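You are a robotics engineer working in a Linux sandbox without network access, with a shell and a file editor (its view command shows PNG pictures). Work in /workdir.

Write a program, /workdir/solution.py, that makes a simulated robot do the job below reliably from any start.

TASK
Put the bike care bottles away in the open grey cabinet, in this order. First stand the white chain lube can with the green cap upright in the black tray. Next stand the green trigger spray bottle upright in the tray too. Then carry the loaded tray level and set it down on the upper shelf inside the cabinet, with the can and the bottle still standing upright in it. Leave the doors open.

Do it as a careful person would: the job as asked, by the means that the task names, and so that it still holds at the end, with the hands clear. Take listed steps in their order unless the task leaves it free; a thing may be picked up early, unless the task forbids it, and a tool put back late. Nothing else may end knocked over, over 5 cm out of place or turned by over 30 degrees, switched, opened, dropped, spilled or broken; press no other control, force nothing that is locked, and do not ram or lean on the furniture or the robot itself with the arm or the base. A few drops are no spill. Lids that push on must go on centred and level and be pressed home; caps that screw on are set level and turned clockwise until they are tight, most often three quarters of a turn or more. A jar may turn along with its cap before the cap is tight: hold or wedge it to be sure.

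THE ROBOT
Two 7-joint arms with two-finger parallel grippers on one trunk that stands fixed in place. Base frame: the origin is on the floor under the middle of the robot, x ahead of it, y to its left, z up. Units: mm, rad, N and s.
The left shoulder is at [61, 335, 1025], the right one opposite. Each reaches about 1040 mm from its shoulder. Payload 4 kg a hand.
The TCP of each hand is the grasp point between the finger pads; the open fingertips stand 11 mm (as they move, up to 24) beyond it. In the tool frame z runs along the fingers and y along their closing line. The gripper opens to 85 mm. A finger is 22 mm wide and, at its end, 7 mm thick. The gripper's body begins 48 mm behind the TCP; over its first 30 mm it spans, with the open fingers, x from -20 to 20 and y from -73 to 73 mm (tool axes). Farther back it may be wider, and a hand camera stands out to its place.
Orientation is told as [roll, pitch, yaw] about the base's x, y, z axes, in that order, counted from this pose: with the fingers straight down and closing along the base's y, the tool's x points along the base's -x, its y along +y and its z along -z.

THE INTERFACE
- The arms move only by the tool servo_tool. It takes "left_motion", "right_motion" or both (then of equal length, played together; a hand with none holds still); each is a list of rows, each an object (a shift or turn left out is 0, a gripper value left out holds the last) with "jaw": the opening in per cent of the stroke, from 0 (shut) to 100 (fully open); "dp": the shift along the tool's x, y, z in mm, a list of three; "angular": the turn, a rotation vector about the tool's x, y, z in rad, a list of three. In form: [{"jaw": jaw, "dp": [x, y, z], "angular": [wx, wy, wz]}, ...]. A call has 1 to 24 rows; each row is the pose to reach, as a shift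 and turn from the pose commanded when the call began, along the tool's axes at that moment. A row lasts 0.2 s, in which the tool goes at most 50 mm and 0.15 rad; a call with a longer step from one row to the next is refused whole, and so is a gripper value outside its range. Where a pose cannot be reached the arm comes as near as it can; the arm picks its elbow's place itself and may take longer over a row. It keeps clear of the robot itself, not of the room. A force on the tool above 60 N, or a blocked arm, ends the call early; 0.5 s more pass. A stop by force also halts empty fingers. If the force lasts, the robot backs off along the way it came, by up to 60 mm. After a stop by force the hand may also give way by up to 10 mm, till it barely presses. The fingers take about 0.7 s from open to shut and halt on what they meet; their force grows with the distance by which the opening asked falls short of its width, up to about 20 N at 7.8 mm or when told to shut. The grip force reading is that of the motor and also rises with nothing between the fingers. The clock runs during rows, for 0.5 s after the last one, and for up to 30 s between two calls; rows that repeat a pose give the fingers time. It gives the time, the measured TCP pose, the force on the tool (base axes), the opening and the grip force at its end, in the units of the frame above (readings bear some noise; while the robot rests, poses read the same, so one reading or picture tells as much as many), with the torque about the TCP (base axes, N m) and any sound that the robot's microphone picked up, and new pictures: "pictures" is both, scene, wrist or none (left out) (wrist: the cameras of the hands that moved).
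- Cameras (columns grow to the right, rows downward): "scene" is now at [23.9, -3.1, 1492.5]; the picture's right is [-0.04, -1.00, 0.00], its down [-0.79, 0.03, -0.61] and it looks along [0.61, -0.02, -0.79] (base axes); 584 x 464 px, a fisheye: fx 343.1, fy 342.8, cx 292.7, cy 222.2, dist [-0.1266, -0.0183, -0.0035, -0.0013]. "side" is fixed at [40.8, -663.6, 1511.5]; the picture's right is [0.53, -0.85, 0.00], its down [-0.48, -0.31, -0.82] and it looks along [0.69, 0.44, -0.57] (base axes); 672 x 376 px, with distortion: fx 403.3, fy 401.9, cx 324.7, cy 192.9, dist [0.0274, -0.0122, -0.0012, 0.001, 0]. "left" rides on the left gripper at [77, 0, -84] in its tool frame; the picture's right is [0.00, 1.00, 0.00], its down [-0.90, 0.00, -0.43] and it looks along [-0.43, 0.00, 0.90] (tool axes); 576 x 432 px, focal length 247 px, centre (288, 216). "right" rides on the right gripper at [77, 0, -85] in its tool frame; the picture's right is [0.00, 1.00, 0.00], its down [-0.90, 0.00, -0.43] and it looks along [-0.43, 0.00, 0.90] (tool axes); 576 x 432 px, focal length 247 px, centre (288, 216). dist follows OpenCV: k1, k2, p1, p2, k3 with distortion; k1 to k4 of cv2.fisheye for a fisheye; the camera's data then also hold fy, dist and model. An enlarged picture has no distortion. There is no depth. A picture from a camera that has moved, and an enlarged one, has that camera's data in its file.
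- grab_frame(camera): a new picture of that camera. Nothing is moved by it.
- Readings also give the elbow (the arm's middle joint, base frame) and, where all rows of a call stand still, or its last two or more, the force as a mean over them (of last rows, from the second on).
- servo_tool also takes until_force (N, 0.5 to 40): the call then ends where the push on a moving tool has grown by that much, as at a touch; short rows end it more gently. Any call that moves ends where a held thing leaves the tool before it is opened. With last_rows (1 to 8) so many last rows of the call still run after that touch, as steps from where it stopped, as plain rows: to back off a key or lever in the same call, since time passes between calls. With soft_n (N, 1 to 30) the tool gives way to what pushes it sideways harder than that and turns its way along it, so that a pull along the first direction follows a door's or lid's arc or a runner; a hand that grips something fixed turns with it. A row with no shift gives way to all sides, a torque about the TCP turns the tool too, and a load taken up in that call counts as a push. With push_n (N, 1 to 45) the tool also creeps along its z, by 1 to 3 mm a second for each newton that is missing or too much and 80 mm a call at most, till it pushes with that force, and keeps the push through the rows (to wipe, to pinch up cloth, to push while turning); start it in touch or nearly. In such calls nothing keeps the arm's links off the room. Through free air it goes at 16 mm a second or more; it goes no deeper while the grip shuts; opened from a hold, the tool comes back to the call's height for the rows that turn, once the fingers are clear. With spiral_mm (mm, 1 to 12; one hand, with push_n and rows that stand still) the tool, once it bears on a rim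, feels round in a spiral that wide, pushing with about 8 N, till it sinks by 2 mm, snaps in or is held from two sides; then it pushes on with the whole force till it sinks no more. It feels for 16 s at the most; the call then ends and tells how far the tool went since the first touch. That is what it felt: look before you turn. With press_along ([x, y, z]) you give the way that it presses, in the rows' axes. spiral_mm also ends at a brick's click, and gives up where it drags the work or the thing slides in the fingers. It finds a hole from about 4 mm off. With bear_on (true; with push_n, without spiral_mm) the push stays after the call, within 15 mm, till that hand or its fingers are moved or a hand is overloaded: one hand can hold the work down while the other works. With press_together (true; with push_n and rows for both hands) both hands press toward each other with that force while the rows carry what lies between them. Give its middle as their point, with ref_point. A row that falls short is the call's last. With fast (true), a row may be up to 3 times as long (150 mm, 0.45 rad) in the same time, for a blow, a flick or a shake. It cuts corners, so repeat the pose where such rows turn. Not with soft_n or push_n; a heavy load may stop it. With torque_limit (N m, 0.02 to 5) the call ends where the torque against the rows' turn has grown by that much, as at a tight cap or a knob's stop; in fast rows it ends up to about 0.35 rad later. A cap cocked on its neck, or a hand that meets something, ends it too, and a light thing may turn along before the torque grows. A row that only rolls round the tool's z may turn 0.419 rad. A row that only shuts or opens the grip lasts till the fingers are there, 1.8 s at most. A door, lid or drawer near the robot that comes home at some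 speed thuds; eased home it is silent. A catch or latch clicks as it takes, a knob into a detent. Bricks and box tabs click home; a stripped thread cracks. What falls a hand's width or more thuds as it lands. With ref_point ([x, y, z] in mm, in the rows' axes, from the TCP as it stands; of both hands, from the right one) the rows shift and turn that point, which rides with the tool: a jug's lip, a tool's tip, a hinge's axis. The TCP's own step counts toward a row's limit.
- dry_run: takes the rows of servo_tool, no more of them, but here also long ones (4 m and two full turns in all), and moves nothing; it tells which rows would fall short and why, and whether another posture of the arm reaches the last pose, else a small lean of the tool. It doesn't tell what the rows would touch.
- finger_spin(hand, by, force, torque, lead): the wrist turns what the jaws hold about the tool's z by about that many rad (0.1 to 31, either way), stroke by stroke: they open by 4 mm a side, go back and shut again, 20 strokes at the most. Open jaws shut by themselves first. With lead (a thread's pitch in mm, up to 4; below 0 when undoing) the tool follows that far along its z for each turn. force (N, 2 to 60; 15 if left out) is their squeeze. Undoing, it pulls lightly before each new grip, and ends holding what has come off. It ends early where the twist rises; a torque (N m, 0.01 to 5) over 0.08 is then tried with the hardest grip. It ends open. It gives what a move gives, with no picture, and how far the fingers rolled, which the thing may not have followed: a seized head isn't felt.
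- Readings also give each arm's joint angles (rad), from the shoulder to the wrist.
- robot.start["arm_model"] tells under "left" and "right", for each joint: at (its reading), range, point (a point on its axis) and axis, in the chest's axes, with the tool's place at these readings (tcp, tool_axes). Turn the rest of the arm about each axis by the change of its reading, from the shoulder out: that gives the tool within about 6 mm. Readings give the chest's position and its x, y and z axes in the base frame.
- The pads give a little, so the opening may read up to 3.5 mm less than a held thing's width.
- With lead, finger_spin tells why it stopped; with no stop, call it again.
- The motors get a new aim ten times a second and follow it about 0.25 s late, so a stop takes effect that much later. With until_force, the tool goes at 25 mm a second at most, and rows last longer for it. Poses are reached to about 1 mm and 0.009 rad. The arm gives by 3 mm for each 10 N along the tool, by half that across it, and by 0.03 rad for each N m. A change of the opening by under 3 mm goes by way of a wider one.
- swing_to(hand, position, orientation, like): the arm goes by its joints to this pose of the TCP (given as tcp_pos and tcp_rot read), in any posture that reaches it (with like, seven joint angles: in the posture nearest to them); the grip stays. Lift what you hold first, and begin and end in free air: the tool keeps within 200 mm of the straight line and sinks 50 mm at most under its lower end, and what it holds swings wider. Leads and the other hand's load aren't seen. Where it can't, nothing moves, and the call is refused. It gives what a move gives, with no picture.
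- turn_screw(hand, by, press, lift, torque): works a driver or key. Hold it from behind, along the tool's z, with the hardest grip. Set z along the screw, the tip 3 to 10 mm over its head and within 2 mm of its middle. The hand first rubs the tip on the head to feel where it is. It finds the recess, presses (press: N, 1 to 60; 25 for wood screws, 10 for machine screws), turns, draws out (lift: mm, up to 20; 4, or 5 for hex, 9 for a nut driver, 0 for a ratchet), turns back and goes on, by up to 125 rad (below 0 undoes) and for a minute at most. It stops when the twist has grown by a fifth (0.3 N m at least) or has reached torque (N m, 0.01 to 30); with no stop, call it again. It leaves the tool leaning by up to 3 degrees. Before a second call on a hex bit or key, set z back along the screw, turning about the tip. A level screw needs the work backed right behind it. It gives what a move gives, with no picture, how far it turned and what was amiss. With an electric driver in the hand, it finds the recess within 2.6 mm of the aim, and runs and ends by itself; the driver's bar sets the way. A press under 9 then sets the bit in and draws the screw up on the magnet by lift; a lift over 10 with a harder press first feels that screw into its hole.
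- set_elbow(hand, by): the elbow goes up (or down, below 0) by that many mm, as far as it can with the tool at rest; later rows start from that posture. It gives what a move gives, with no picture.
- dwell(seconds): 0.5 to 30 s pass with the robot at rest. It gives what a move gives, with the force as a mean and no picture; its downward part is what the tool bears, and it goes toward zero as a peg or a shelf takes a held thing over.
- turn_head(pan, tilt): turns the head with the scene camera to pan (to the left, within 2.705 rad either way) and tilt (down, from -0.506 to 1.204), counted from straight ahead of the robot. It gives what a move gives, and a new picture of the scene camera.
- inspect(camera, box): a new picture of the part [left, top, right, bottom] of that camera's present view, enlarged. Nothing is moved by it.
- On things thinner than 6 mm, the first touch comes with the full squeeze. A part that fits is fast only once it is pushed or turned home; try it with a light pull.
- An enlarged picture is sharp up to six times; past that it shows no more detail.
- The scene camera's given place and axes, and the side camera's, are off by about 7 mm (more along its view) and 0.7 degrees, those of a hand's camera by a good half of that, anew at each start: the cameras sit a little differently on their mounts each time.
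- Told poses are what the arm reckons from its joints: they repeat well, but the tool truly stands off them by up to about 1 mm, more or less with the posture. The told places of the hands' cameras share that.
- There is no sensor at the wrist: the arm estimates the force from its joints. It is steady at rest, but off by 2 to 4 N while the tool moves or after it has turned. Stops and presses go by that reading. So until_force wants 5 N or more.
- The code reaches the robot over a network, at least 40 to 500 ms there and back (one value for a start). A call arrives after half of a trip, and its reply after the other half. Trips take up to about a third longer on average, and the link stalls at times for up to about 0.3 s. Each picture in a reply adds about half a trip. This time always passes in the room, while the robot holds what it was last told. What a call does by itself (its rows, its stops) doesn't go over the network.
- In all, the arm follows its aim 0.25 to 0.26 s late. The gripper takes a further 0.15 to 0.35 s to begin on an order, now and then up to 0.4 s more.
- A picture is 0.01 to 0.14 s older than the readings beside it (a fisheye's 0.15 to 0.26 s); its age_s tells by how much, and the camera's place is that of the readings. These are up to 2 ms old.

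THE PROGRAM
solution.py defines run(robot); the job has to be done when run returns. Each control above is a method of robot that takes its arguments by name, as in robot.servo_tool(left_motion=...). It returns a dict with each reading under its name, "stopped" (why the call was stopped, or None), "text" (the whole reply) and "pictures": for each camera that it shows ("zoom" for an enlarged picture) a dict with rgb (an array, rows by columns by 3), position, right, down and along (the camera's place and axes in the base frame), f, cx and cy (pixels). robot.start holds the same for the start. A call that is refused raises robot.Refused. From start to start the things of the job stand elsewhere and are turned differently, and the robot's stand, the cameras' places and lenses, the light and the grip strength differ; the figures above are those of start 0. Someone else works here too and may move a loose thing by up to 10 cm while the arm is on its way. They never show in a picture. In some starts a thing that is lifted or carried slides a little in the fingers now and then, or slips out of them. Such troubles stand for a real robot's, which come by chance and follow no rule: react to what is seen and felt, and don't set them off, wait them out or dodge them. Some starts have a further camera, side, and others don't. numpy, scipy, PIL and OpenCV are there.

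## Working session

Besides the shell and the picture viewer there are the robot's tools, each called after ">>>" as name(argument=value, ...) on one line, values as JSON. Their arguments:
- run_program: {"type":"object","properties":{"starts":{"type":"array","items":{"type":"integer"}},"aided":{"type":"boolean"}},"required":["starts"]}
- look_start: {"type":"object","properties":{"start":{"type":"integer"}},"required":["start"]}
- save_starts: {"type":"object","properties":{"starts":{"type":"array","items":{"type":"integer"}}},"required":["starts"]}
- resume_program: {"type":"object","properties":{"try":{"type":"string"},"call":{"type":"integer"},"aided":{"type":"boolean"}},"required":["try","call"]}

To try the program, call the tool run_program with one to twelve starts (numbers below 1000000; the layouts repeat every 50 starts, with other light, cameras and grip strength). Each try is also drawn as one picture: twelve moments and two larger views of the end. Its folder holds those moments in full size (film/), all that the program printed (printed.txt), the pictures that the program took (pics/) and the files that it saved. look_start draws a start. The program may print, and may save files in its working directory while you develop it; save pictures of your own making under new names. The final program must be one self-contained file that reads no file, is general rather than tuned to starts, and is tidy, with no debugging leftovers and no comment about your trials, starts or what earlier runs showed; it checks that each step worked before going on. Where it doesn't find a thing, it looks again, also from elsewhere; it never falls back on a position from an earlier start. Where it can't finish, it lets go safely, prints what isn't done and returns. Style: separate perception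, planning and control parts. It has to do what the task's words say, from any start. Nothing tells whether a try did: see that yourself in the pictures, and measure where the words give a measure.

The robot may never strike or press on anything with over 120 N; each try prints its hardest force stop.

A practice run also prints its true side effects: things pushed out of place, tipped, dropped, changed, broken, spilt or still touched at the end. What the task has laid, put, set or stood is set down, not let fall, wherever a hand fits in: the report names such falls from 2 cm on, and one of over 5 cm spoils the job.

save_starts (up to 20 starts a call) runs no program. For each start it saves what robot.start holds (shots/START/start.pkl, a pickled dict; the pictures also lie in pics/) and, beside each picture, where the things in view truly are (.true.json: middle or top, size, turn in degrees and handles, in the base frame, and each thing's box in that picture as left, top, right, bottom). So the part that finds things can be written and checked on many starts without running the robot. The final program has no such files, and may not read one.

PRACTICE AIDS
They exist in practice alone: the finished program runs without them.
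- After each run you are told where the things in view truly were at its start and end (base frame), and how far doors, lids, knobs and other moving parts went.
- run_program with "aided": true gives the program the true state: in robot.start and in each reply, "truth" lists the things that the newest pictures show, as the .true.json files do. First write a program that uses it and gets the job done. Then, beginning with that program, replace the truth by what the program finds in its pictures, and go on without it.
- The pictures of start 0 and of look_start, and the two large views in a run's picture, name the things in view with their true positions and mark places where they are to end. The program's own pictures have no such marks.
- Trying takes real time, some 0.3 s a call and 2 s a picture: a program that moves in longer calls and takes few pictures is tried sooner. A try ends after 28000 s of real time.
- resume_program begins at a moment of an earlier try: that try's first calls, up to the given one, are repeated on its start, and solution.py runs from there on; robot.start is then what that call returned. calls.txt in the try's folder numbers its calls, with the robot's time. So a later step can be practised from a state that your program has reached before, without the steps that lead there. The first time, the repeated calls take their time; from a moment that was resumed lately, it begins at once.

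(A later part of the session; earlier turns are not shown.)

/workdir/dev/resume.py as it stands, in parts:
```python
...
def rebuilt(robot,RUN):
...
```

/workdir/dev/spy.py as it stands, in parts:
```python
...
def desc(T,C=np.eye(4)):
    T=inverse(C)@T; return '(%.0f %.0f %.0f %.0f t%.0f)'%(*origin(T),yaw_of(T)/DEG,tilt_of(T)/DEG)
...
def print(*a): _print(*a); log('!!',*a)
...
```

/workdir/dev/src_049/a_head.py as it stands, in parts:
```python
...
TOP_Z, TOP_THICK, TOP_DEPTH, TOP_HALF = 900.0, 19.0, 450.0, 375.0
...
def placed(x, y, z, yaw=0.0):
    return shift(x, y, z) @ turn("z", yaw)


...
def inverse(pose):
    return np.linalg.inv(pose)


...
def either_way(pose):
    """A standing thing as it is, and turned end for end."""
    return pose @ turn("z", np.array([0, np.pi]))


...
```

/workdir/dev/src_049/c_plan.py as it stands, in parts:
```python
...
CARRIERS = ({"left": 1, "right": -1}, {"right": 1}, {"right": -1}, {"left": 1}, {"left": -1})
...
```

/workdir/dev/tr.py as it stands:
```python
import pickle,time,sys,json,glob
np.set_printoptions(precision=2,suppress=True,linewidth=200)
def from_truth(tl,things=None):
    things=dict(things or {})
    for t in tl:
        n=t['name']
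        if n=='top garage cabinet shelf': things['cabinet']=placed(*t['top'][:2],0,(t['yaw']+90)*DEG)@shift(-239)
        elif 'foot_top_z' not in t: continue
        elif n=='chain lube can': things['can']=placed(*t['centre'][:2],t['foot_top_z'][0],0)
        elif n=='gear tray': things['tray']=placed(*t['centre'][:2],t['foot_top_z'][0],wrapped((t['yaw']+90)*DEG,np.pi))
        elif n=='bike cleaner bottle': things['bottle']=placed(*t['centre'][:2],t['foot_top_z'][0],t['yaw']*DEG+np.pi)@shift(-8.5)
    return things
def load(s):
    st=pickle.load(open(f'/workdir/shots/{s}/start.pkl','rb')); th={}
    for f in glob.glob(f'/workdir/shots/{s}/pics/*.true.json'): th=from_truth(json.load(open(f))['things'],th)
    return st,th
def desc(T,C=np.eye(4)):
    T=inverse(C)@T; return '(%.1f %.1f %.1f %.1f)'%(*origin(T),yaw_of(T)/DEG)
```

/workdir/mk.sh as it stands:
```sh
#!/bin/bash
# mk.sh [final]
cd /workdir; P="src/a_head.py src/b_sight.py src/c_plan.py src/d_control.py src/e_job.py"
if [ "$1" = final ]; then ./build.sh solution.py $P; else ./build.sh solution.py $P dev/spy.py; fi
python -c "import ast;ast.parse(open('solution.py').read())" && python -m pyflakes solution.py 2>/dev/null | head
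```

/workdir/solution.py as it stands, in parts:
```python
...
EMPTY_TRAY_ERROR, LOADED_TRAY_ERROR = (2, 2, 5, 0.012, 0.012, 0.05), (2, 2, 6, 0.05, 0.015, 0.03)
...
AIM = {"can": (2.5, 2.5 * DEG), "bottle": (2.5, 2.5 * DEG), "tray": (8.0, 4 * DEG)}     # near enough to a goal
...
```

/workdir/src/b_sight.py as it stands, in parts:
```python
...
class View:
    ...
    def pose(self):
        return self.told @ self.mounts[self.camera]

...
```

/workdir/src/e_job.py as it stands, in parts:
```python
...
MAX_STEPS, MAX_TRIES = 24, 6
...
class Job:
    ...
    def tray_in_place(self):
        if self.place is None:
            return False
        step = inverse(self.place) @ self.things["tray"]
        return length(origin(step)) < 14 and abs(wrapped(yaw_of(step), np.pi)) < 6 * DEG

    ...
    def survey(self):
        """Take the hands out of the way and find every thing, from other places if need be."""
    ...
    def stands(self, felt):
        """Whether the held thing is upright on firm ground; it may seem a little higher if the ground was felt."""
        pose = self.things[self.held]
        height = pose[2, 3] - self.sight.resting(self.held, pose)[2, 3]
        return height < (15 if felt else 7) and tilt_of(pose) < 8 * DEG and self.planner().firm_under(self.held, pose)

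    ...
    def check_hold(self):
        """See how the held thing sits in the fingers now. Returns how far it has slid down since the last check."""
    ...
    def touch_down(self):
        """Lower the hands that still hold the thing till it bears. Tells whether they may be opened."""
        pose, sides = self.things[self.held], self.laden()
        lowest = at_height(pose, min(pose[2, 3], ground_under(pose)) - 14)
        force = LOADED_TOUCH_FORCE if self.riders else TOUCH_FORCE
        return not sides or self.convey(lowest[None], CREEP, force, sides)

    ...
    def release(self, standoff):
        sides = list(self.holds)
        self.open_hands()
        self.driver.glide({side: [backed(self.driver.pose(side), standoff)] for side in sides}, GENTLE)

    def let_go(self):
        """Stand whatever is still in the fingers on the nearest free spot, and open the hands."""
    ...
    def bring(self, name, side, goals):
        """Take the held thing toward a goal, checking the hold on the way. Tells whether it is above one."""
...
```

>>> run_program(starts=[177,187,188,189,190,191,192,193,194,195,196,197])

```text
start 177: the program ran to its end; ended at 410 s after 330 calls; force stops 0; side effects: none; picture: runs/050_start177/film.png
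truly, at the start (base frame, mm): chain lube can middle [641.0, 150.0, 981.0], turned -139.0 degrees; gear tray top [801.0, 80.0, 903.0], turned 1.0 degrees; bike cleaner bottle middle [599.0, -297.0, 1012.0], turned -154.0 degrees; gear tray middle [801.0, 80.0, 917.0], turned 1.0 degrees; top garage cabinet shelf top [777.0, -120.0, 482.0], turned -90.0 degrees; bike cleaner bottle trigger middle [627.0, -284.0, 1080.0], turned to -0.0 degrees (shut 0.0, open 20.0); lid middle [641.0, 150.0, 1053.0], turned -139.0 degrees
truly, at the end (base frame, mm): chain lube can middle [723.0, -72.0, 567.0], turned -142.0 degrees; gear tray top [674.0, -71.0, 485.0], turned -91.0 degrees; bike cleaner bottle middle [647.0, -71.0, 598.0], turned 178.0 degrees; gear tray middle [674.0, -71.0, 499.0], turned -91.0 degrees; top garage cabinet shelf top [777.0, -120.0, 482.0], turned -90.0 degrees; bike cleaner bottle trigger middle [678.0, -72.0, 666.0], turned to -0.0 degrees (shut 0.0, open 20.0); lid middle [723.0, -72.0, 639.0], turned -142.0 degrees; masking tape middle [826.0, -224.0, 494.0], turned -88.0 degrees; left garage cabinet door middle [369.0, 265.0, 470.0], turned to 105.0 degrees (shut 0.0, open 105.0); funnel middle [836.0, 93.0, 544.0], turned -96.0 degrees; right garage cabinet door middle [369.0, -506.0, 470.0], turned to 105.0 degrees (shut 0.0, open 105.0)
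truly, parts that move: bike cleaner bottle trigger turns from 0 (shut) to 20 (open) degrees: -0 at the start, -0 to -0 on the way, -0 at the end; left garage cabinet door turns from 0 (shut) to 105 (open) degrees: 105 at the start, 105 to 105 on the way, 105 at the end; right garage cabinet door turns from 0 (shut) to 105 (open) degrees: 105 at the start, 105 to 105 on the way, 105 at the end
   slid can 32 look 19
Setback: the can is slipping out of the fingers.
   snag 40 row 5 (right hand): the force on the tool changed
   slid bottle 20 look 41
Setback: the bottle is slipping out of the fingers.
   slid tray 7 look 65
The loaded tray stands on the upper shelf.

start 187: the program ran to its end; ended at 383 s after 238 calls; force stops 0; side effects: none; picture: runs/050_start187/film.png
truly, at the start (base frame, mm): chain lube can middle [778.0, 127.0, 981.0], turned 116.0 degrees; gear tray top [816.0, -71.0, 903.0], turned 97.0 degrees; bike cleaner bottle middle [774.0, -425.0, 1012.0], turned 157.0 degrees; gear tray middle [816.0, -71.0, 917.0], turned 97.0 degrees; top garage cabinet shelf top [777.0, -120.0, 482.0], turned -90.0 degrees; lid middle [778.0, 127.0, 1053.0], turned 116.0 degrees
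truly, at the end (base frame, mm): chain lube can middle [721.0, -174.0, 567.0], turned 100.0 degrees; gear tray top [673.0, -173.0, 485.0], turned 88.0 degrees; bike cleaner bottle middle [645.0, -171.0, 598.0], turned 176.0 degrees; gear tray middle [673.0, -173.0, 499.0], turned 88.0 degrees; top garage cabinet shelf top [777.0, -120.0, 482.0], turned -90.0 degrees; bike cleaner bottle trigger middle [676.0, -173.0, 666.0], turned to -0.0 degrees (shut 0.0, open 20.0); lid middle [721.0, -174.0, 639.0], turned 100.0 degrees; funnel middle [765.0, -7.0, 544.0], turned -96.0 degrees; masking tape middle [827.0, -224.0, 494.0], turned -88.0 degrees; right garage cabinet door middle [369.0, -506.0, 470.0], turned to 105.0 degrees (shut 0.0, open 105.0); left garage cabinet door middle [369.0, 265.0, 470.0], turned to 105.0 degrees (shut 0.0, open 105.0)
truly, parts that move: bike cleaner bottle trigger turns from 0 (shut) to 20 (open) degrees: -0 at the start, -0 to -0 on the way, -0 at the end; left garage cabinet door turns from 0 (shut) to 105 (open) degrees: 105 at the start, 105 to 105 on the way, 105 at the end; right garage cabinet door turns from 0 (shut) to 105 (open) degrees: 105 at the start, 105 to 105 on the way, 105 at the end
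   slid tray 4 look 46
The loaded tray stands on the upper shelf.

start 188: the program ran to its end; ended at 371 s after 232 calls; force stops 0; side effects: none; picture: runs/050_start188/film.png
truly, at the start (base frame, mm): chain lube can middle [820.0, 213.0, 981.0], turned 149.0 degrees; gear tray top [809.0, -73.0, 903.0], turned -41.0 degrees; bike cleaner bottle middle [637.0, -397.0, 1012.0], turned -144.0 degrees; gear tray middle [809.0, -73.0, 917.0], turned -41.0 degrees; top garage cabinet shelf top [777.0, -120.0, 482.0], turned -90.0 degrees; bike cleaner bottle trigger middle [662.0, -379.0, 1080.0], turned to -0.0 degrees (shut 0.0, open 20.0)
truly, at the end (base frame, mm): chain lube can middle [742.0, -14.0, 567.0], turned 161.0 degrees; gear tray top [695.0, -24.0, 485.0], turned -79.0 degrees; bike cleaner bottle middle [669.0, -30.0, 598.0], turned -169.0 degrees; gear tray middle [695.0, -24.0, 499.0], turned -79.0 degrees; top garage cabinet shelf top [777.0, -120.0, 482.0], turned -90.0 degrees; bike cleaner bottle trigger middle [699.0, -24.0, 666.0], turned to -0.0 degrees (shut 0.0, open 20.0); lid middle [742.0, -14.0, 639.0], turned 161.0 degrees; left garage cabinet door middle [369.0, 266.0, 470.0], turned to 105.0 degrees (shut 0.0, open 105.0); masking tape middle [826.0, -224.0, 494.0], turned -88.0 degrees; funnel middle [871.0, -7.0, 544.0], turned -96.0 degrees; right garage cabinet door middle [369.0, -506.0, 470.0], turned to 105.0 degrees (shut 0.0, open 105.0)
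truly, parts that move: bike cleaner bottle trigger turns from 0 (shut) to 20 (open) degrees: -0 at the start, -0 to -0 on the way, -0 at the end; left garage cabinet door turns from 0 (shut) to 105 (open) degrees: 105 at the start, 105 to 105 on the way, 105 at the end; right garage cabinet door turns from 0 (shut) to 105 (open) degrees: 105 at the start, 105 to 105 on the way, 105 at the end
   slid tray 4 look 45
   slid tray 6 look 46
The loaded tray stands on the upper shelf.

start 189: the program ran to its end; ended at 294 s after 237 calls; force stops 0; side effects: none; picture: runs/050_start189/film.png
truly, at the start (base frame, mm): chain lube can middle [848.0, 187.0, 981.0], turned 94.0 degrees; gear tray top [733.0, 24.0, 903.0], turned 7.0 degrees; bike cleaner bottle middle [707.0, -418.0, 1012.0], turned 138.0 degrees; gear tray middle [733.0, 24.0, 917.0], turned 7.0 degrees; top garage cabinet shelf top [777.0, -120.0, 482.0], turned -90.0 degrees
truly, at the end (base frame, mm): chain lube can middle [720.0, -85.0, 567.0], turned 93.0 degrees; gear tray top [671.0, -83.0, 485.0], turned 89.0 degrees; bike cleaner bottle middle [644.0, -82.0, 598.0], turned 177.0 degrees; gear tray middle [671.0, -83.0, 499.0], turned 89.0 degrees; top garage cabinet shelf top [777.0, -120.0, 482.0], turned -90.0 degrees; bike cleaner bottle trigger middle [675.0, -84.0, 666.0], turned to -0.0 degrees (shut 0.0, open 20.0); lid middle [720.0, -85.0, 639.0], turned 93.0 degrees; masking tape middle [826.0, -224.0, 494.0], turned -88.0 degrees; funnel middle [836.0, -59.0, 544.0], turned -96.0 degrees; left garage cabinet door middle [369.0, 265.0, 470.0], turned to 105.0 degrees (shut 0.0, open 105.0); right garage cabinet door middle [369.0, -506.0, 470.0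], turned to 105.0 degrees (shut 0.0, open 105.0)
truly, parts that move: bike cleaner bottle trigger turns from 0 (shut) to 20 (open) degrees: -0 at the start, -0 to -0 on the way, -0 at the end; left garage cabinet door turns from 0 (shut) to 105 (open) degrees: 105 at the start, 105 to 105 on the way, 105 at the end; right garage cabinet door turns from 0 (shut) to 105 (open) degrees: 105 at the start, 105 to 105 on the way, 105 at the end
   slid tray 6 look 45
The loaded tray stands on the upper shelf.

start 190: the program ran to its end; ended at 307 s after 186 calls; force stops 0; side effects: none; picture: runs/050_start190/film.png
truly, at the start (base frame, mm): chain lube can middle [855.0, 192.0, 981.0], turned 99.0 degrees; gear tray top [815.0, -1.0, 903.0], turned 87.0 degrees; bike cleaner bottle middle [792.0, -269.0, 1012.0], turned -14.0 degrees; gear tray middle [815.0, -1.0, 917.0], turned 87.0 degrees; top garage cabinet shelf top [777.0, -120.0, 482.0], turned -90.0 degrees; bike cleaner bottle trigger middle [762.0, -262.0, 1080.0], turned to -0.0 degrees (shut 0.0, open 20.0)
truly, at the end (base frame, mm): chain lube can middle [724.0, -23.0, 567.0], turned 102.0 degrees; gear tray top [674.0, -24.0, 485.0], turned 90.0 degrees; bike cleaner bottle middle [631.0, -24.0, 598.0], turned 1.0 degrees; gear tray middle [674.0, -24.0, 499.0], turned 90.0 degrees; top garage cabinet shelf top [777.0, -120.0, 482.0], turned -90.0 degrees; bike cleaner bottle trigger middle [600.0, -25.0, 666.0], turned to -0.0 degrees (shut 0.0, open 20.0); lid middle [724.0, -23.0, 639.0], turned 102.0 degrees; left garage cabinet door middle [369.0, 265.0, 470.0], turned to 105.0 degrees (shut 0.0, open 105.0); masking tape middle [826.0, -224.0, 494.0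], turned -88.0 degrees; funnel middle [836.0, 91.0, 544.0], turned -96.0 degrees; right garage cabinet door middle [369.0, -506.0, 470.0], turned to 105.0 degrees (shut 0.0, open 105.0)
truly, parts that move: bike cleaner bottle trigger turns from 0 (shut) to 20 (open) degrees: -0 at the start, -0 to -0 on the way, -0 at the end; top tool cabinet drawer slides from 0 (shut) to 375 (open) mm: 0 at the start, 0 to 0 on the way, 0 at the end; left garage cabinet door turns from 0 (shut) to 105 (open) degrees: 105 at the start, 105 to 105 on the way, 105 at the end; right garage cabinet door turns from 0 (shut) to 105 (open) degrees: 105 at the start, 105 to 105 on the way, 105 at the end
The loaded tray stands on the upper shelf.

start 191: the program ran to its end; ended at 355 s after 280 calls; force stops 0; side effects: none; picture: runs/050_start191/film.png
truly, at the start (base frame, mm): chain lube can middle [819.0, 99.0, 981.0], turned 172.0 degrees; gear tray top [763.0, -120.0, 903.0], turned 4.0 degrees; bike cleaner bottle middle [780.0, -427.0, 1012.0], turned -112.0 degrees; gear tray middle [763.0, -120.0, 917.0], turned 4.0 degrees; top garage cabinet shelf top [777.0, -120.0, 482.0], turned -90.0 degrees; grease remover jug middle [790.0, 550.0, 1094.0], turned -90.0 degrees; lid middle [790.0, 550.0, 1220.0], turned -90.0 degrees; top tool cabinet drawer middle [662.0, 750.0, 872.0], slid to 0.0 (shut 0.0, open 375.0); second tool cabinet drawer middle [662.0, 750.0, 779.0], slid to 0.0 (shut 0.0, open 375.0); microfibre cloth middle [760.0, 879.0, 963.0], its own corners [[929.0, 1044.0, 963.0], [605.0, 1046.0, 964.0], [597.0, 723.0, 963.0], [920.0, 721.0, 965.0]], 100% lying open
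truly, at the end (base frame, mm): chain lube can middle [742.0, 41.0, 567.0], turned -179.0 degrees; bike cleaner bottle middle [667.0, 31.0, 598.0], turned -174.0 degrees; gear tray middle [694.0, 35.0, 499.0], turned 98.0 degrees; top garage cabinet shelf top [777.0, -120.0, 482.0], turned -90.0 degrees; bike cleaner bottle trigger middle [697.0, 35.0, 666.0], turned to -0.0 degrees (shut 0.0, open 20.0); lid middle [742.0, 41.0, 639.0], turned -179.0 degrees; left garage cabinet door middle [369.0, 265.0, 470.0], turned to 105.0 degrees (shut 0.0, open 105.0); masking tape middle [826.0, -224.0, 494.0], turned -88.0 degrees; funnel middle [873.0, -7.0, 544.0], turned -96.0 degrees
truly, parts that move: top tool cabinet drawer slides from 0 (shut) to 375 (open) mm: 0 at the start, 0 to 0 on the way, 0 at the end; second tool cabinet drawer slides from 0 (shut) to 375 (open) mm: 0 at the start, 0 to 0 on the way, 0 at the end; bike cleaner bottle trigger turns from 0 (shut) to 20 (open) degrees: -0 at the start, -0 to -0 on the way, -0 at the end; left garage cabinet door turns from 0 (shut) to 105 (open) degrees: 105 at the start, 105 to 105 on the way, 105 at the end; right garage cabinet door turns from 0 (shut) to 105 (open) degrees: 105 at the start, 105 to 105 on the way, 105 at the end
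   slid bottle 19 look 29
Setback: the bottle is slipping out of the fingers.
The loaded tray stands on the upper shelf.

start 192: the program ran to its end; ended at 289 s after 237 calls; force stops 0; side effects: none; picture: runs/050_start192/film.png
truly, at the start (base frame, mm): chain lube can middle [877.0, 107.0, 981.0], turned 112.0 degrees; gear tray top [791.0, -144.0, 903.0], turned 97.0 degrees; bike cleaner bottle middle [848.0, -329.0, 1012.0], turned -159.0 degrees; gear tray middle [791.0, -144.0, 917.0], turned 97.0 degrees; top garage cabinet shelf top [777.0, -120.0, 482.0], turned -90.0 degrees
truly, at the end (base frame, mm): chain lube can middle [722.0, -117.0, 567.0], turned 108.0 degrees; gear tray top [674.0, -117.0, 485.0], turned 90.0 degrees; bike cleaner bottle middle [648.0, -119.0, 598.0], turned 178.0 degrees; gear tray middle [674.0, -117.0, 499.0], turned 90.0 degrees; top garage cabinet shelf top [777.0, -120.0, 482.0], turned -90.0 degrees; bike cleaner bottle trigger middle [678.0, -120.0, 666.0], turned to -0.0 degrees (shut 0.0, open 20.0); lid middle [722.0, -117.0, 639.0], turned 108.0 degrees; funnel middle [836.0, 22.0, 544.0], turned -96.0 degrees; masking tape middle [826.0, -224.0, 494.0], turned -88.0 degrees; left garage cabinet door middle [369.0, 265.0, 470.0], turned to 105.0 degrees (shut 0.0, open 105.0); right garage cabinet door middle [369.0, -506.0, 470.0], turned to 105.0 degrees (shut 0.0, open 105.0)
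truly, parts that move: bike cleaner bottle trigger turns from 0 (shut) to 20 (open) degrees: -0 at the start, -0 to -0 on the way, -0 at the end; left garage cabinet door turns from 0 (shut) to 105 (open) degrees: 105 at the start, 105 to 105 on the way, 105 at the end; right garage cabinet door turns from 0 (shut) to 105 (open) degrees: 105 at the start, 105 to 105 on the way, 105 at the end
   slid tray 4 look 46
The loaded tray stands on the upper shelf.

start 193: the program ran to its end; ended at 278 s after 228 calls; force stops 0; side effects: none; picture: runs/050_start193/film.png
truly, at the start (base frame, mm): chain lube can middle [766.0, 84.0, 981.0], turned 164.0 degrees; gear tray top [792.0, -109.0, 903.0], turned 123.0 degrees; bike cleaner bottle middle [804.0, -424.0, 1012.0], turned -164.0 degrees; gear tray middle [792.0, -109.0, 917.0], turned 123.0 degrees; top garage cabinet shelf top [777.0, -120.0, 482.0], turned -90.0 degrees; grease remover jug middle [790.0, 550.0, 1094.0], turned -90.0 degrees; lid middle [790.0, 550.0, 1220.0], turned -90.0 degrees; top tool cabinet drawer middle [662.0, 750.0, 872.0], slid to 0.0 (shut 0.0, open 375.0); second tool cabinet drawer middle [662.0, 750.0, 779.0], slid to 0.0 (shut 0.0, open 375.0); microfibre cloth middle [760.0, 879.0, 963.0], its own corners [[929.0, 1044.0, 963.0], [605.0, 1046.0, 964.0], [597.0, 723.0, 963.0], [920.0, 721.0, 965.0]], 100% lying open
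truly, at the end (base frame, mm): chain lube can middle [722.0, -58.0, 567.0], turned 163.0 degrees; gear tray top [673.0, -58.0, 485.0], turned 90.0 degrees; bike cleaner bottle middle [646.0, -59.0, 598.0], turned 178.0 degrees; gear tray middle [673.0, -58.0, 499.0], turned 90.0 degrees; top garage cabinet shelf top [777.0, -120.0, 482.0], turned -90.0 degrees; bike cleaner bottle trigger middle [676.0, -60.0, 666.0], turned to -0.0 degrees (shut 0.0, open 20.0); lid middle [721.0, -58.0, 639.0], turned 163.0 degrees; masking tape middle [826.0, -224.0, 494.0], turned -88.0 degrees; left garage cabinet door middle [369.0, 265.0, 470.0], turned to 105.0 degrees (shut 0.0, open 105.0); funnel middle [836.0, 22.0, 544.0], turned -96.0 degrees; right garage cabinet door middle [369.0, -506.0, 470.0], turned to 105.0 degrees (shut 0.0, open 105.0)
truly, parts that move: top tool cabinet drawer slides from 0 (shut) to 375 (open) mm: 0 at the start, 0 to 0 on the way, 0 at the end; second tool cabinet drawer slides from 0 (shut) to 375 (open) mm: 0 at the start, 0 to 0 on the way, 0 at the end; bike cleaner bottle trigger turns from 0 (shut) to 20 (open) degrees: -0 at the start, -0 to -0 on the way, -0 at the end; left garage cabinet door turns from 0 (shut) to 105 (open) degrees: 105 at the start, 105 to 105 on the way, 105 at the end; right garage cabinet door turns from 0 (shut) to 105 (open) degrees: 105 at the start, 105 to 105 on the way, 105 at the end
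   slid tray 6 look 9
   slid tray 9 look 44
The loaded tray stands on the upper shelf.

start 194: the program ran to its end; ended at 294 s after 239 calls; force stops 0; side effects: none; picture: runs/050_start194/film.png
truly, at the start (base frame, mm): chain lube can middle [648.0, -9.0, 981.0], turned 80.0 degrees; gear tray top [708.0, -216.0, 903.0], turned 113.0 degrees; bike cleaner bottle middle [634.0, -412.0, 1012.0], turned -50.0 degrees; gear tray middle [708.0, -216.0, 917.0], turned 113.0 degrees; top garage cabinet shelf top [777.0, -170.0, 482.0], turned -90.0 degrees; bike cleaner bottle trigger middle [615.0, -388.0, 1080.0], turned to -0.0 degrees (shut 0.0, open 20.0); lid middle [648.0, -9.0, 1053.0], turned 80.0 degrees
truly, at the end (base frame, mm): chain lube can middle [719.0, -162.0, 567.0], turned 95.0 degrees; gear tray top [672.0, -163.0, 485.0], turned 90.0 degrees; bike cleaner bottle middle [627.0, -162.0, 598.0], turned -4.0 degrees; gear tray middle [672.0, -163.0, 499.0], turned 90.0 degrees; top garage cabinet shelf top [777.0, -170.0, 482.0], turned -90.0 degrees; bike cleaner bottle trigger middle [596.0, -160.0, 666.0], turned to -0.0 degrees (shut 0.0, open 20.0); lid middle [719.0, -162.0, 639.0], turned 95.0 degrees; masking tape middle [826.0, -274.0, 494.0], turned -88.0 degrees; funnel middle [836.0, -93.0, 544.0], turned -96.0 degrees; left garage cabinet door middle [369.0, 215.0, 470.0], turned to 105.0 degrees (shut 0.0, open 105.0); right garage cabinet door middle [369.0, -556.0, 470.0], turned to 105.0 degrees (shut 0.0, open 105.0)
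truly, parts that move: bike cleaner bottle trigger turns from 0 (shut) to 20 (open) degrees: -0 at the start, -0 to -0 on the way, -0 at the end; left garage cabinet door turns from 0 (shut) to 105 (open) degrees: 105 at the start, 105 to 105 on the way, 105 at the end; right garage cabinet door turns from 0 (shut) to 105 (open) degrees: 105 at the start, 105 to 105 on the way, 105 at the end
   slid tray 6 look 45
The loaded tray stands on the upper shelf.

start 195: the program ran to its end; ended at 219 s after 188 calls; force stops 0; side effects: none; picture: runs/050_start195/film.png
truly, at the start (base frame, mm): chain lube can middle [781.0, 207.0, 981.0], turned -54.0 degrees; gear tray top [798.0, 3.0, 903.0], turned 102.0 degrees; bike cleaner bottle middle [890.0, -234.0, 1012.0], turned -146.0 degrees; gear tray middle [798.0, 3.0, 917.0], turned 102.0 degrees; top garage cabinet shelf top [777.0, -120.0, 482.0], turned -90.0 degrees
truly, at the end (base frame, mm): chain lube can middle [725.0, 9.0, 567.0], turned -68.0 degrees; gear tray top [675.0, 7.0, 485.0], turned 91.0 degrees; bike cleaner bottle middle [649.0, 9.0, 598.0], turned -178.0 degrees; gear tray middle [675.0, 7.0, 499.0], turned 91.0 degrees; top garage cabinet shelf top [777.0, -120.0, 482.0], turned -90.0 degrees; bike cleaner bottle trigger middle [680.0, 10.0, 666.0], turned to -0.0 degrees (shut 0.0, open 20.0); lid middle [725.0, 9.0, 639.0], turned -68.0 degrees; masking tape middle [826.0, -224.0, 494.0], turned -88.0 degrees; left garage cabinet door middle [369.0, 265.0, 470.0], turned to 105.0 degrees (shut 0.0, open 105.0); funnel middle [836.0, 70.0, 544.0], turned -96.0 degrees
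truly, parts that move: bike cleaner bottle trigger turns from 0 (shut) to 20 (open) degrees: -0 at the start, -0 to -0 on the way, -0 at the end; left garage cabinet door turns from 0 (shut) to 105 (open) degrees: 105 at the start, 105 to 105 on the way, 105 at the end
The loaded tray stands on the upper shelf.

start 196: the program ran to its end; ended at 359 s after 239 calls; force stops 0; side effects: none; picture: runs/050_start196/film.png
truly, at the start (base frame, mm): chain lube can middle [647.0, 94.0, 981.0], turned 93.0 degrees; gear tray top [840.0, 61.0, 903.0], turned -157.0 degrees; bike cleaner bottle middle [643.0, -445.0, 1012.0], turned -15.0 degrees; gear tray middle [840.0, 61.0, 917.0], turned -157.0 degrees; top garage cabinet shelf top [777.0, -120.0, 482.0], turned -90.0 degrees; lid middle [647.0, 94.0, 1053.0], turned 93.0 degrees; bike cleaner bottle trigger middle [613.0, -437.0, 1080.0], turned to -0.0 degrees (shut 0.0, open 20.0)
truly, at the end (base frame, mm): chain lube can middle [731.0, -109.0, 567.0], turned 68.0 degrees; gear tray top [685.0, -101.0, 485.0], turned 79.0 degrees; bike cleaner bottle middle [641.0, -90.0, 598.0], turned -12.0 degrees; gear tray middle [685.0, -101.0, 499.0], turned 79.0 degrees; top garage cabinet shelf top [777.0, -120.0, 482.0], turned -90.0 degrees; bike cleaner bottle trigger middle [611.0, -84.0, 666.0], turned to -0.0 degrees (shut 0.0, open 20.0); lid middle [731.0, -109.0, 639.0], turned 68.0 degrees; masking tape middle [826.0, -224.0, 494.0], turned -88.0 degrees; funnel middle [836.0, 39.0, 544.0], turned -96.0 degrees; left garage cabinet door middle [369.0, 265.0, 470.0], turned to 105.0 degrees (shut 0.0, open 105.0); right garage cabinet door middle [369.0, -506.0, 470.0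], turned to 105.0 degrees (shut 0.0, open 105.0)
truly, parts that move: bike cleaner bottle trigger turns from 0 (shut) to 20 (open) degrees: -0 at the start, -0 to -0 on the way, -0 at the end; top tool cabinet drawer slides from 0 (shut) to 375 (open) mm: 0 at the start, 0 to 0 on the way, 0 at the end; second tool cabinet drawer slides from 0 (shut) to 375 (open) mm: 0 at the start, 0 to 0 on the way, 0 at the end; third tool cabinet drawer slides from 0 (shut) to 375 (open) mm: 0 at the start, 0 to 0 on the way, 0 at the end; left garage cabinet door turns from 0 (shut) to 105 (open) degrees: 105 at the start, 105 to 105 on the way, 105 at the end; right garage cabinet door turns from 0 (shut) to 105 (open) degrees: 105 at the start, 105 to 105 on the way, 105 at the end
The loaded tray stands on the upper shelf.

start 197: the program ran to its end; ended at 259 s after 191 calls; force stops 0; side effects: none; picture: runs/050_start197/film.png
truly, at the start (base frame, mm): chain lube can middle [850.0, 89.0, 981.0], turned -78.0 degrees; gear tray top [644.0, -97.0, 903.0], turned 126.0 degrees; bike cleaner bottle middle [804.0, -366.0, 1012.0], turned 117.0 degrees; gear tray middle [644.0, -97.0, 917.0], turned 126.0 degrees; top garage cabinet shelf top [777.0, -120.0, 482.0], turned -90.0 degrees; grease remover jug middle [790.0, 550.0, 1094.0], turned -90.0 degrees; lid middle [790.0, 550.0, 1220.0], turned -90.0 degrees; top tool cabinet drawer middle [662.0, 750.0, 872.0], slid to 0.0 (shut 0.0, open 375.0); second tool cabinet drawer middle [662.0, 750.0, 779.0], slid to 0.0 (shut 0.0, open 375.0); microfibre cloth middle [760.0, 879.0, 963.0], its own corners [[929.0, 1044.0, 963.0], [605.0, 1046.0, 964.0], [597.0, 723.0, 963.0], [920.0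, 721.0, 965.0]], 100% lying open
truly, at the end (base frame, mm): chain lube can middle [723.0, -13.0, 567.0], turned -106.0 degrees; gear tray top [674.0, -10.0, 485.0], turned 89.0 degrees; bike cleaner bottle middle [649.0, -9.0, 598.0], turned -178.0 degrees; gear tray middle [674.0, -10.0, 499.0], turned 89.0 degrees; top garage cabinet shelf top [777.0, -120.0, 482.0], turned -90.0 degrees; bike cleaner bottle trigger middle [679.0, -8.0, 666.0], turned to -0.0 degrees (shut 0.0, open 20.0); lid middle [723.0, -13.0, 639.0], turned -106.0 degrees; left garage cabinet door middle [369.0, 265.0, 470.0], turned to 105.0 degrees (shut 0.0, open 105.0); funnel middle [836.0, -36.0, 544.0], turned -96.0 degrees; masking tape middle [826.0, -224.0, 494.0], turned -88.0 degrees
truly, parts that move: top tool cabinet drawer slides from 0 (shut) to 375 (open) mm: 0 at the start, 0 to 0 on the way, 0 at the end; second tool cabinet drawer slides from 0 (shut) to 375 (open) mm: 0 at the start, 0 to 0 on the way, 0 at the end; bike cleaner bottle trigger turns from 0 (shut) to 20 (open) degrees: -0 at the start, -0 to -0 on the way, -0 at the end; left garage cabinet door turns from 0 (shut) to 105 (open) degrees: 105 at the start, 105 to 105 on the way, 105 at the end; right garage cabinet door turns from 0 (shut) to 105 (open) degrees: 105 at the start, 105 to 105 on the way, 105 at the end
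   slid tray 7 look 35
The loaded tray stands on the upper shelf.
```

```bash
cd /workdir && cat mkr.sh dev/r6.py; sed -n '52,76p' runs/049_start177/calls.txt | cut -c1-80
```

```text
#!/bin/bash
cd /workdir; ./build.sh solution.py src/a_head.py src/b_sight.py src/c_plan.py src/d_control.py src/e_job.py dev/spy.py dev/resume.py $1
def run(robot):
    J=rebuilt(robot,'040_start133'); D=J.driver; J.carriers=CARRIERS[0]; J.place=J.things['tray']; C=J.things['cabinet']
    J.held='bottle'; J.ajar={'right':85.}; J.holds={'right':inverse(J.things['bottle'])@D.pose('right')}
    route=J.planner().onward('right','bottle',J.holds['right'],J.planner().seats('bottle',J.carriers))
    def rep(tag=''):
        r=D.readings; t=[x for x in r['truth'] if x['name']=='bike cleaner bottle' and 'foot_top_z' in x]
        if not t: return log(tag,'unseen')
        t=t[0]; th=from_truth(r['truth'])['bottle']; T=at_height(th,t['foot_top_z'][0]); h=inverse(T)@D.pose('right')
        log(tag,'t%.1f'%r['t'],desc(T,C),'h %.0f'%(t['foot_top_z'][1]-t['foot_top_z'][0]),'tcp',origin(h),'az %.0f'%(np.arctan2(h[1,2],h[0,2])/DEG),'w',r['right_grip_width'],r['right_finger_force'],r['right_contact_force'])
    D.call('grab_frame',camera='scene'); rep()
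    try:
        for p in J.planner().stretches('bottle',route.poses[1:-1])[:1]:
            log(J.convey(p,GENTLE,6.0),D.readings['stopped']); rep()
    except Setback as e: log(e); rep()
    for i in range(2): D.call('dwell',seconds=0.5); rep()
52 83.6 s servo_tool
53 83.8 s inspect
54 84.0 s grab_frame
55 84.3 s grab_frame
56 86.5 s servo_tool
57 86.7 s inspect
58 87.0 s grab_frame
59 87.3 s grab_frame
60 89.2 s servo_tool
61 90.7 s servo_tool
62 90.8 s inspect
63 91.2 s grab_frame
64 91.5 s grab_frame
65 97.3 s servo_tool
66 97.5 s inspect
67 97.8 s grab_frame
68 98.1 s grab_frame
69 103.3 s servo_tool
70 103.5 s inspect
71 103.8 s grab_frame
72 104.1 s grab_frame
73 106.0 s servo_tool
74 106.2 s inspect
75 106.5 s grab_frame
76 106.8 s grab_frame
```

```bash
cd /workdir && cat dev/resume.py; ls runs/049_start177 | head -40 | tr '\n' ' '
```

```text
# dev: rebuild the Job in a resumed run
exec(open('/workdir/dev/tr.py').read().replace('def desc(','def desc1('))
def rd(RUN,k): return pickle.load(open(f'/workdir/runs/{RUN}/look{k:03d}.pkl','rb'))
def rebuilt(robot,RUN):
    st=load(int(RUN.split('start')[-1])%50)[0]
    looks=[rd(RUN,k+1) for k in range(len(glob.glob(f'/workdir/runs/{RUN}/look*.pkl')))]
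    for k in ('arm_model','chest position','chest axes'): robot.start[k]=st[k]
    if 't' not in robot.start:
        r=robot.dwell(seconds=0.5); robot.start.update({k:v for k,v in r.items() if k not in('chest position','chest axes')})
    k=max(i for i,l in enumerate(looks) if l['readings']['t']<=robot.start['t']+0.01)
    J=Job(robot); S=J.sight; r=looks[k]; b=looks[min(k+1,len(looks)-1)]['before']
    S.things.update(r['after']); S.clutter=r['clutter']; S.mounts.update(b['mounts']); S.pads_found=b['pads']; S.covariance=b['cov']; S.known={**S.mounts,**S.things}
    S.views={'scene':View('scene',{**r['pics']['scene'],'rgb':cv2.imdecode(r['pics']['scene']['rgb'],1)},S.mounts)}; S.aim_head()
    return J
def watch(J):
    call=J.driver.call; C=J.things['cabinet']
    servo=J.driver.servo
    def sv(aims,u):
        st=servo(aims,u); r=J.driver.readings; th=from_truth(r.get('truth') or [])
        o=[]
        for s in SIDES:
            e=pose_error(J.driver.aims[s],J.driver.pose(s)); o.append('%s e%.1f/%.0f w%.1f F%s'%(s[0],length(e[:3]),1000*length(e[3:]),r[s+'_grip_width'],np.array(r[s+'_contact_force']).round(0)))
        if 'tray' in th:
            t=[x for x in r['truth'] if x['name']=='gear tray' and 'foot_top_z' in x][0]; T=at_height(th['tray'],t['centre'][2]-17)
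            o+=[desc(T,C),'h%.0f'%(t['foot_top_z'][1]-t['foot_top_z'][0])]+[origin(inverse(T)@J.driver.pose(s)).round(0) for s in SIDES]
            cs={x['name']:np.array(x['centre']) for x in r['truth'] if 'foot_top_z' in x and length(np.array(x['centre'])-origin(T))<250}
            if 'lid' in cs: o+=['lid',carried(inverse(T),[cs['lid']])[0].round(0)]
        if len(J.holds)==2: o+=['d',(origin(J.driver.pose('left')@inverse(J.holds['left']))-origin(J.driver.pose('right')@inverse(J.holds['right']))).round(0)]
        log('t%.1f'%r['t'],*o,(st or '')[:40]); return st
    J.driver.servo=sv
def inhand(J,ref={}):
    """hand positions in the true (tilted) tray frame"""
    r=J.driver.readings; tr=r.get('truth') or []; th=from_truth(tr)
    if 'tray' not in th: return None
    t=[x for x in tr if x['name']=='gear tray' and 'foot_top_z' in x][0]; T=at_height(th['tray'],t['centre'][2]-17)
    lid=[np.array(x['centre']) for x in tr if x['name']=='lid' and length(np.array(x['centre'])-origin(T))<250]
    if not lid: return None
    l=carried(inverse(T),lid)[0]; ref.setdefault('l',l); d=(l-ref['l'])/140
    T=T@shift(0,0,17)@turn('y',d[0])@turn('x',-d[1])@shift(0,0,-17)
    return np.array([origin(inverse(T)@J.driver.pose(s)) for s in SIDES]),d[:2]/DEG,T
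def line(J,tag=''):
    h=inhand(J); r=J.driver.readings
    if h: log(tag,'t%.1f'%r['t'],desc(h[2],J.things['cabinet'])[:-4],'pr',h[1].round(0),*['%s w%.1f F%s'%(p.round(0),r[s+'_grip_width'],np.array(r[s+'_contact_force']).round(0)) for s,p in zip(SIDES,h[0])])
def watch2(J,always=False):
    call=J.driver.call; last=[None]
    def c(control,**k):
        r=call(control,**k); h=inhand(J)
        if h and control in('servo_tool','dwell') and len(J.holds)==2 and (always or last[0] is None or np.abs(h[0]-last[0]).max()>2.4 or r.get('stopped')): line(J,control[:2]); last[0]=h[0]
        return r
    J.driver.call=c; inhand(J)
calls.txt film film.png log.txt look001.pkl look002.pkl look003.pkl look004.pkl look005.pkl look006.pkl look007.pkl look008.pkl look009.pkl look010.pkl look011.pkl look012.pkl look013.pkl look014.pkl look015.pkl look016.pkl look017.pkl look018.pkl look019.pkl look020.pkl look021.pkl look022.pkl look023.pkl look024.pkl look025.pkl look026.pkl pics printed.txt solution.py swings.txt 
```

```bash
cd /workdir && cat > dev/r7.py <<'E'
def run(robot):
    t=robot.start.get('t',0)
    J=rebuilt(robot,'049_start177'); D=J.driver; J.carriers=CARRIERS[0]; C=J.things['cabinet']; J.place=C@placed(105,60,TOP_Z,0)
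    J.held='tray'; J.ajar={'left':34.}; J.holds={'left':inverse(J.things['tray'])@D.pose('left')}; J.parked={'right'}
    if D.readings['t']<100:
        for _ in range(MAX_TRIES):
            if J.bring('tray','left',either_way(J.place)):
                felt=J.touch_down(); J.check_hold(); print('felt',felt,desc(J.things['tray'],C))
                if J.stands(felt): J.release(75.); break
    else:
        J.let_go()
    J.survey(); print(J.held,J.tray_in_place(),desc(J.things['tray'],C))
E
./mkr.sh dev/r7.py
```

```text
(no output)
```

>>> resume_program(try="049_start177", call=64)

```text
start 177: the program ran to its end; ended at 126 s after 23 calls; force stops 0; side effects: none; picture: runs/051_start177/film.png
truly, at the start (base frame, mm): chain lube can middle [641.0, 150.0, 981.0], turned -139.0 degrees; gear tray top [801.0, 80.0, 903.0], turned 1.0 degrees; bike cleaner bottle middle [599.0, -297.0, 1012.0], turned -154.0 degrees; gear tray middle [801.0, 80.0, 917.0], turned 1.0 degrees; top garage cabinet shelf top [777.0, -120.0, 482.0], turned -90.0 degrees; bike cleaner bottle trigger middle [627.0, -284.0, 1080.0], turned to -0.0 degrees (shut 0.0, open 20.0); lid middle [641.0, 150.0, 1053.0], turned -139.0 degrees
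truly, at the end (base frame, mm): chain lube can middle [641.0, 150.0, 981.0], turned -139.0 degrees; gear tray top [644.0, -59.0, 903.0], turned 90.0 degrees; bike cleaner bottle middle [599.0, -297.0, 1012.0], turned -154.0 degrees; gear tray middle [644.0, -59.0, 917.0], turned 90.0 degrees; top garage cabinet shelf top [777.0, -120.0, 482.0], turned -90.0 degrees; lid middle [790.0, 550.0, 1220.0], turned -90.0 degrees; lid middle [641.0, 150.0, 1053.0], turned -139.0 degrees; grease remover jug middle [790.0, 550.0, 1094.0], turned -90.0 degrees
truly, parts that move: bike cleaner bottle trigger turns from 0 (shut) to 20 (open) degrees: -0 at the start, -0 to -0 on the way, -0 at the end
   slid tray -4 look 3
felt True (107 58 901 -0 t1)
None True (108 61 900 -0 t0)
```

>>> resume_program(try="049_start177", call=92)

```text
start 177: the program ran to its end; ended at 140 s after 17 calls; force stops 0; side effects: none; picture: runs/052_start177/film.png
truly, at the start (base frame, mm): chain lube can middle [641.0, 150.0, 981.0], turned -139.0 degrees; gear tray top [801.0, 80.0, 903.0], turned 1.0 degrees; bike cleaner bottle middle [599.0, -297.0, 1012.0], turned -154.0 degrees; gear tray middle [801.0, 80.0, 917.0], turned 1.0 degrees; top garage cabinet shelf top [777.0, -120.0, 482.0], turned -90.0 degrees; bike cleaner bottle trigger middle [627.0, -284.0, 1080.0], turned to -0.0 degrees (shut 0.0, open 20.0); lid middle [641.0, 150.0, 1053.0], turned -139.0 degrees
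truly, at the end (base frame, mm): chain lube can middle [641.0, 150.0, 981.0], turned -139.0 degrees; gear tray top [664.0, -56.0, 903.0], turned 77.0 degrees; bike cleaner bottle middle [599.0, -297.0, 1012.0], turned -154.0 degrees; gear tray middle [664.0, -56.0, 917.0], turned 77.0 degrees; top garage cabinet shelf top [777.0, -120.0, 482.0], turned -90.0 degrees; lid middle [790.0, 550.0, 1220.0], turned -90.0 degrees; lid middle [641.0, 150.0, 1053.0], turned -139.0 degrees; grease remover jug middle [790.0, 550.0, 1094.0], turned -90.0 degrees
truly, parts that move: bike cleaner bottle trigger turns from 0 (shut) to 20 (open) degrees: -0 at the start, -0 to -0 on the way, -0 at the end
None False (126 63 900 -13 t0)
```

```bash
cd /workdir && ./mk.sh && tail -3 solution.py && df -h /workdir | tail -1
```

```text
    if 'thud' in r['text'] or 'sound' in r['text']: log('   sound',[l for l in r['text'].split('\n') if 'thud' in l or 'sound' in l])
    return r
Driver.call=call
/dev/vda        252G   12G   70G  14% /
```

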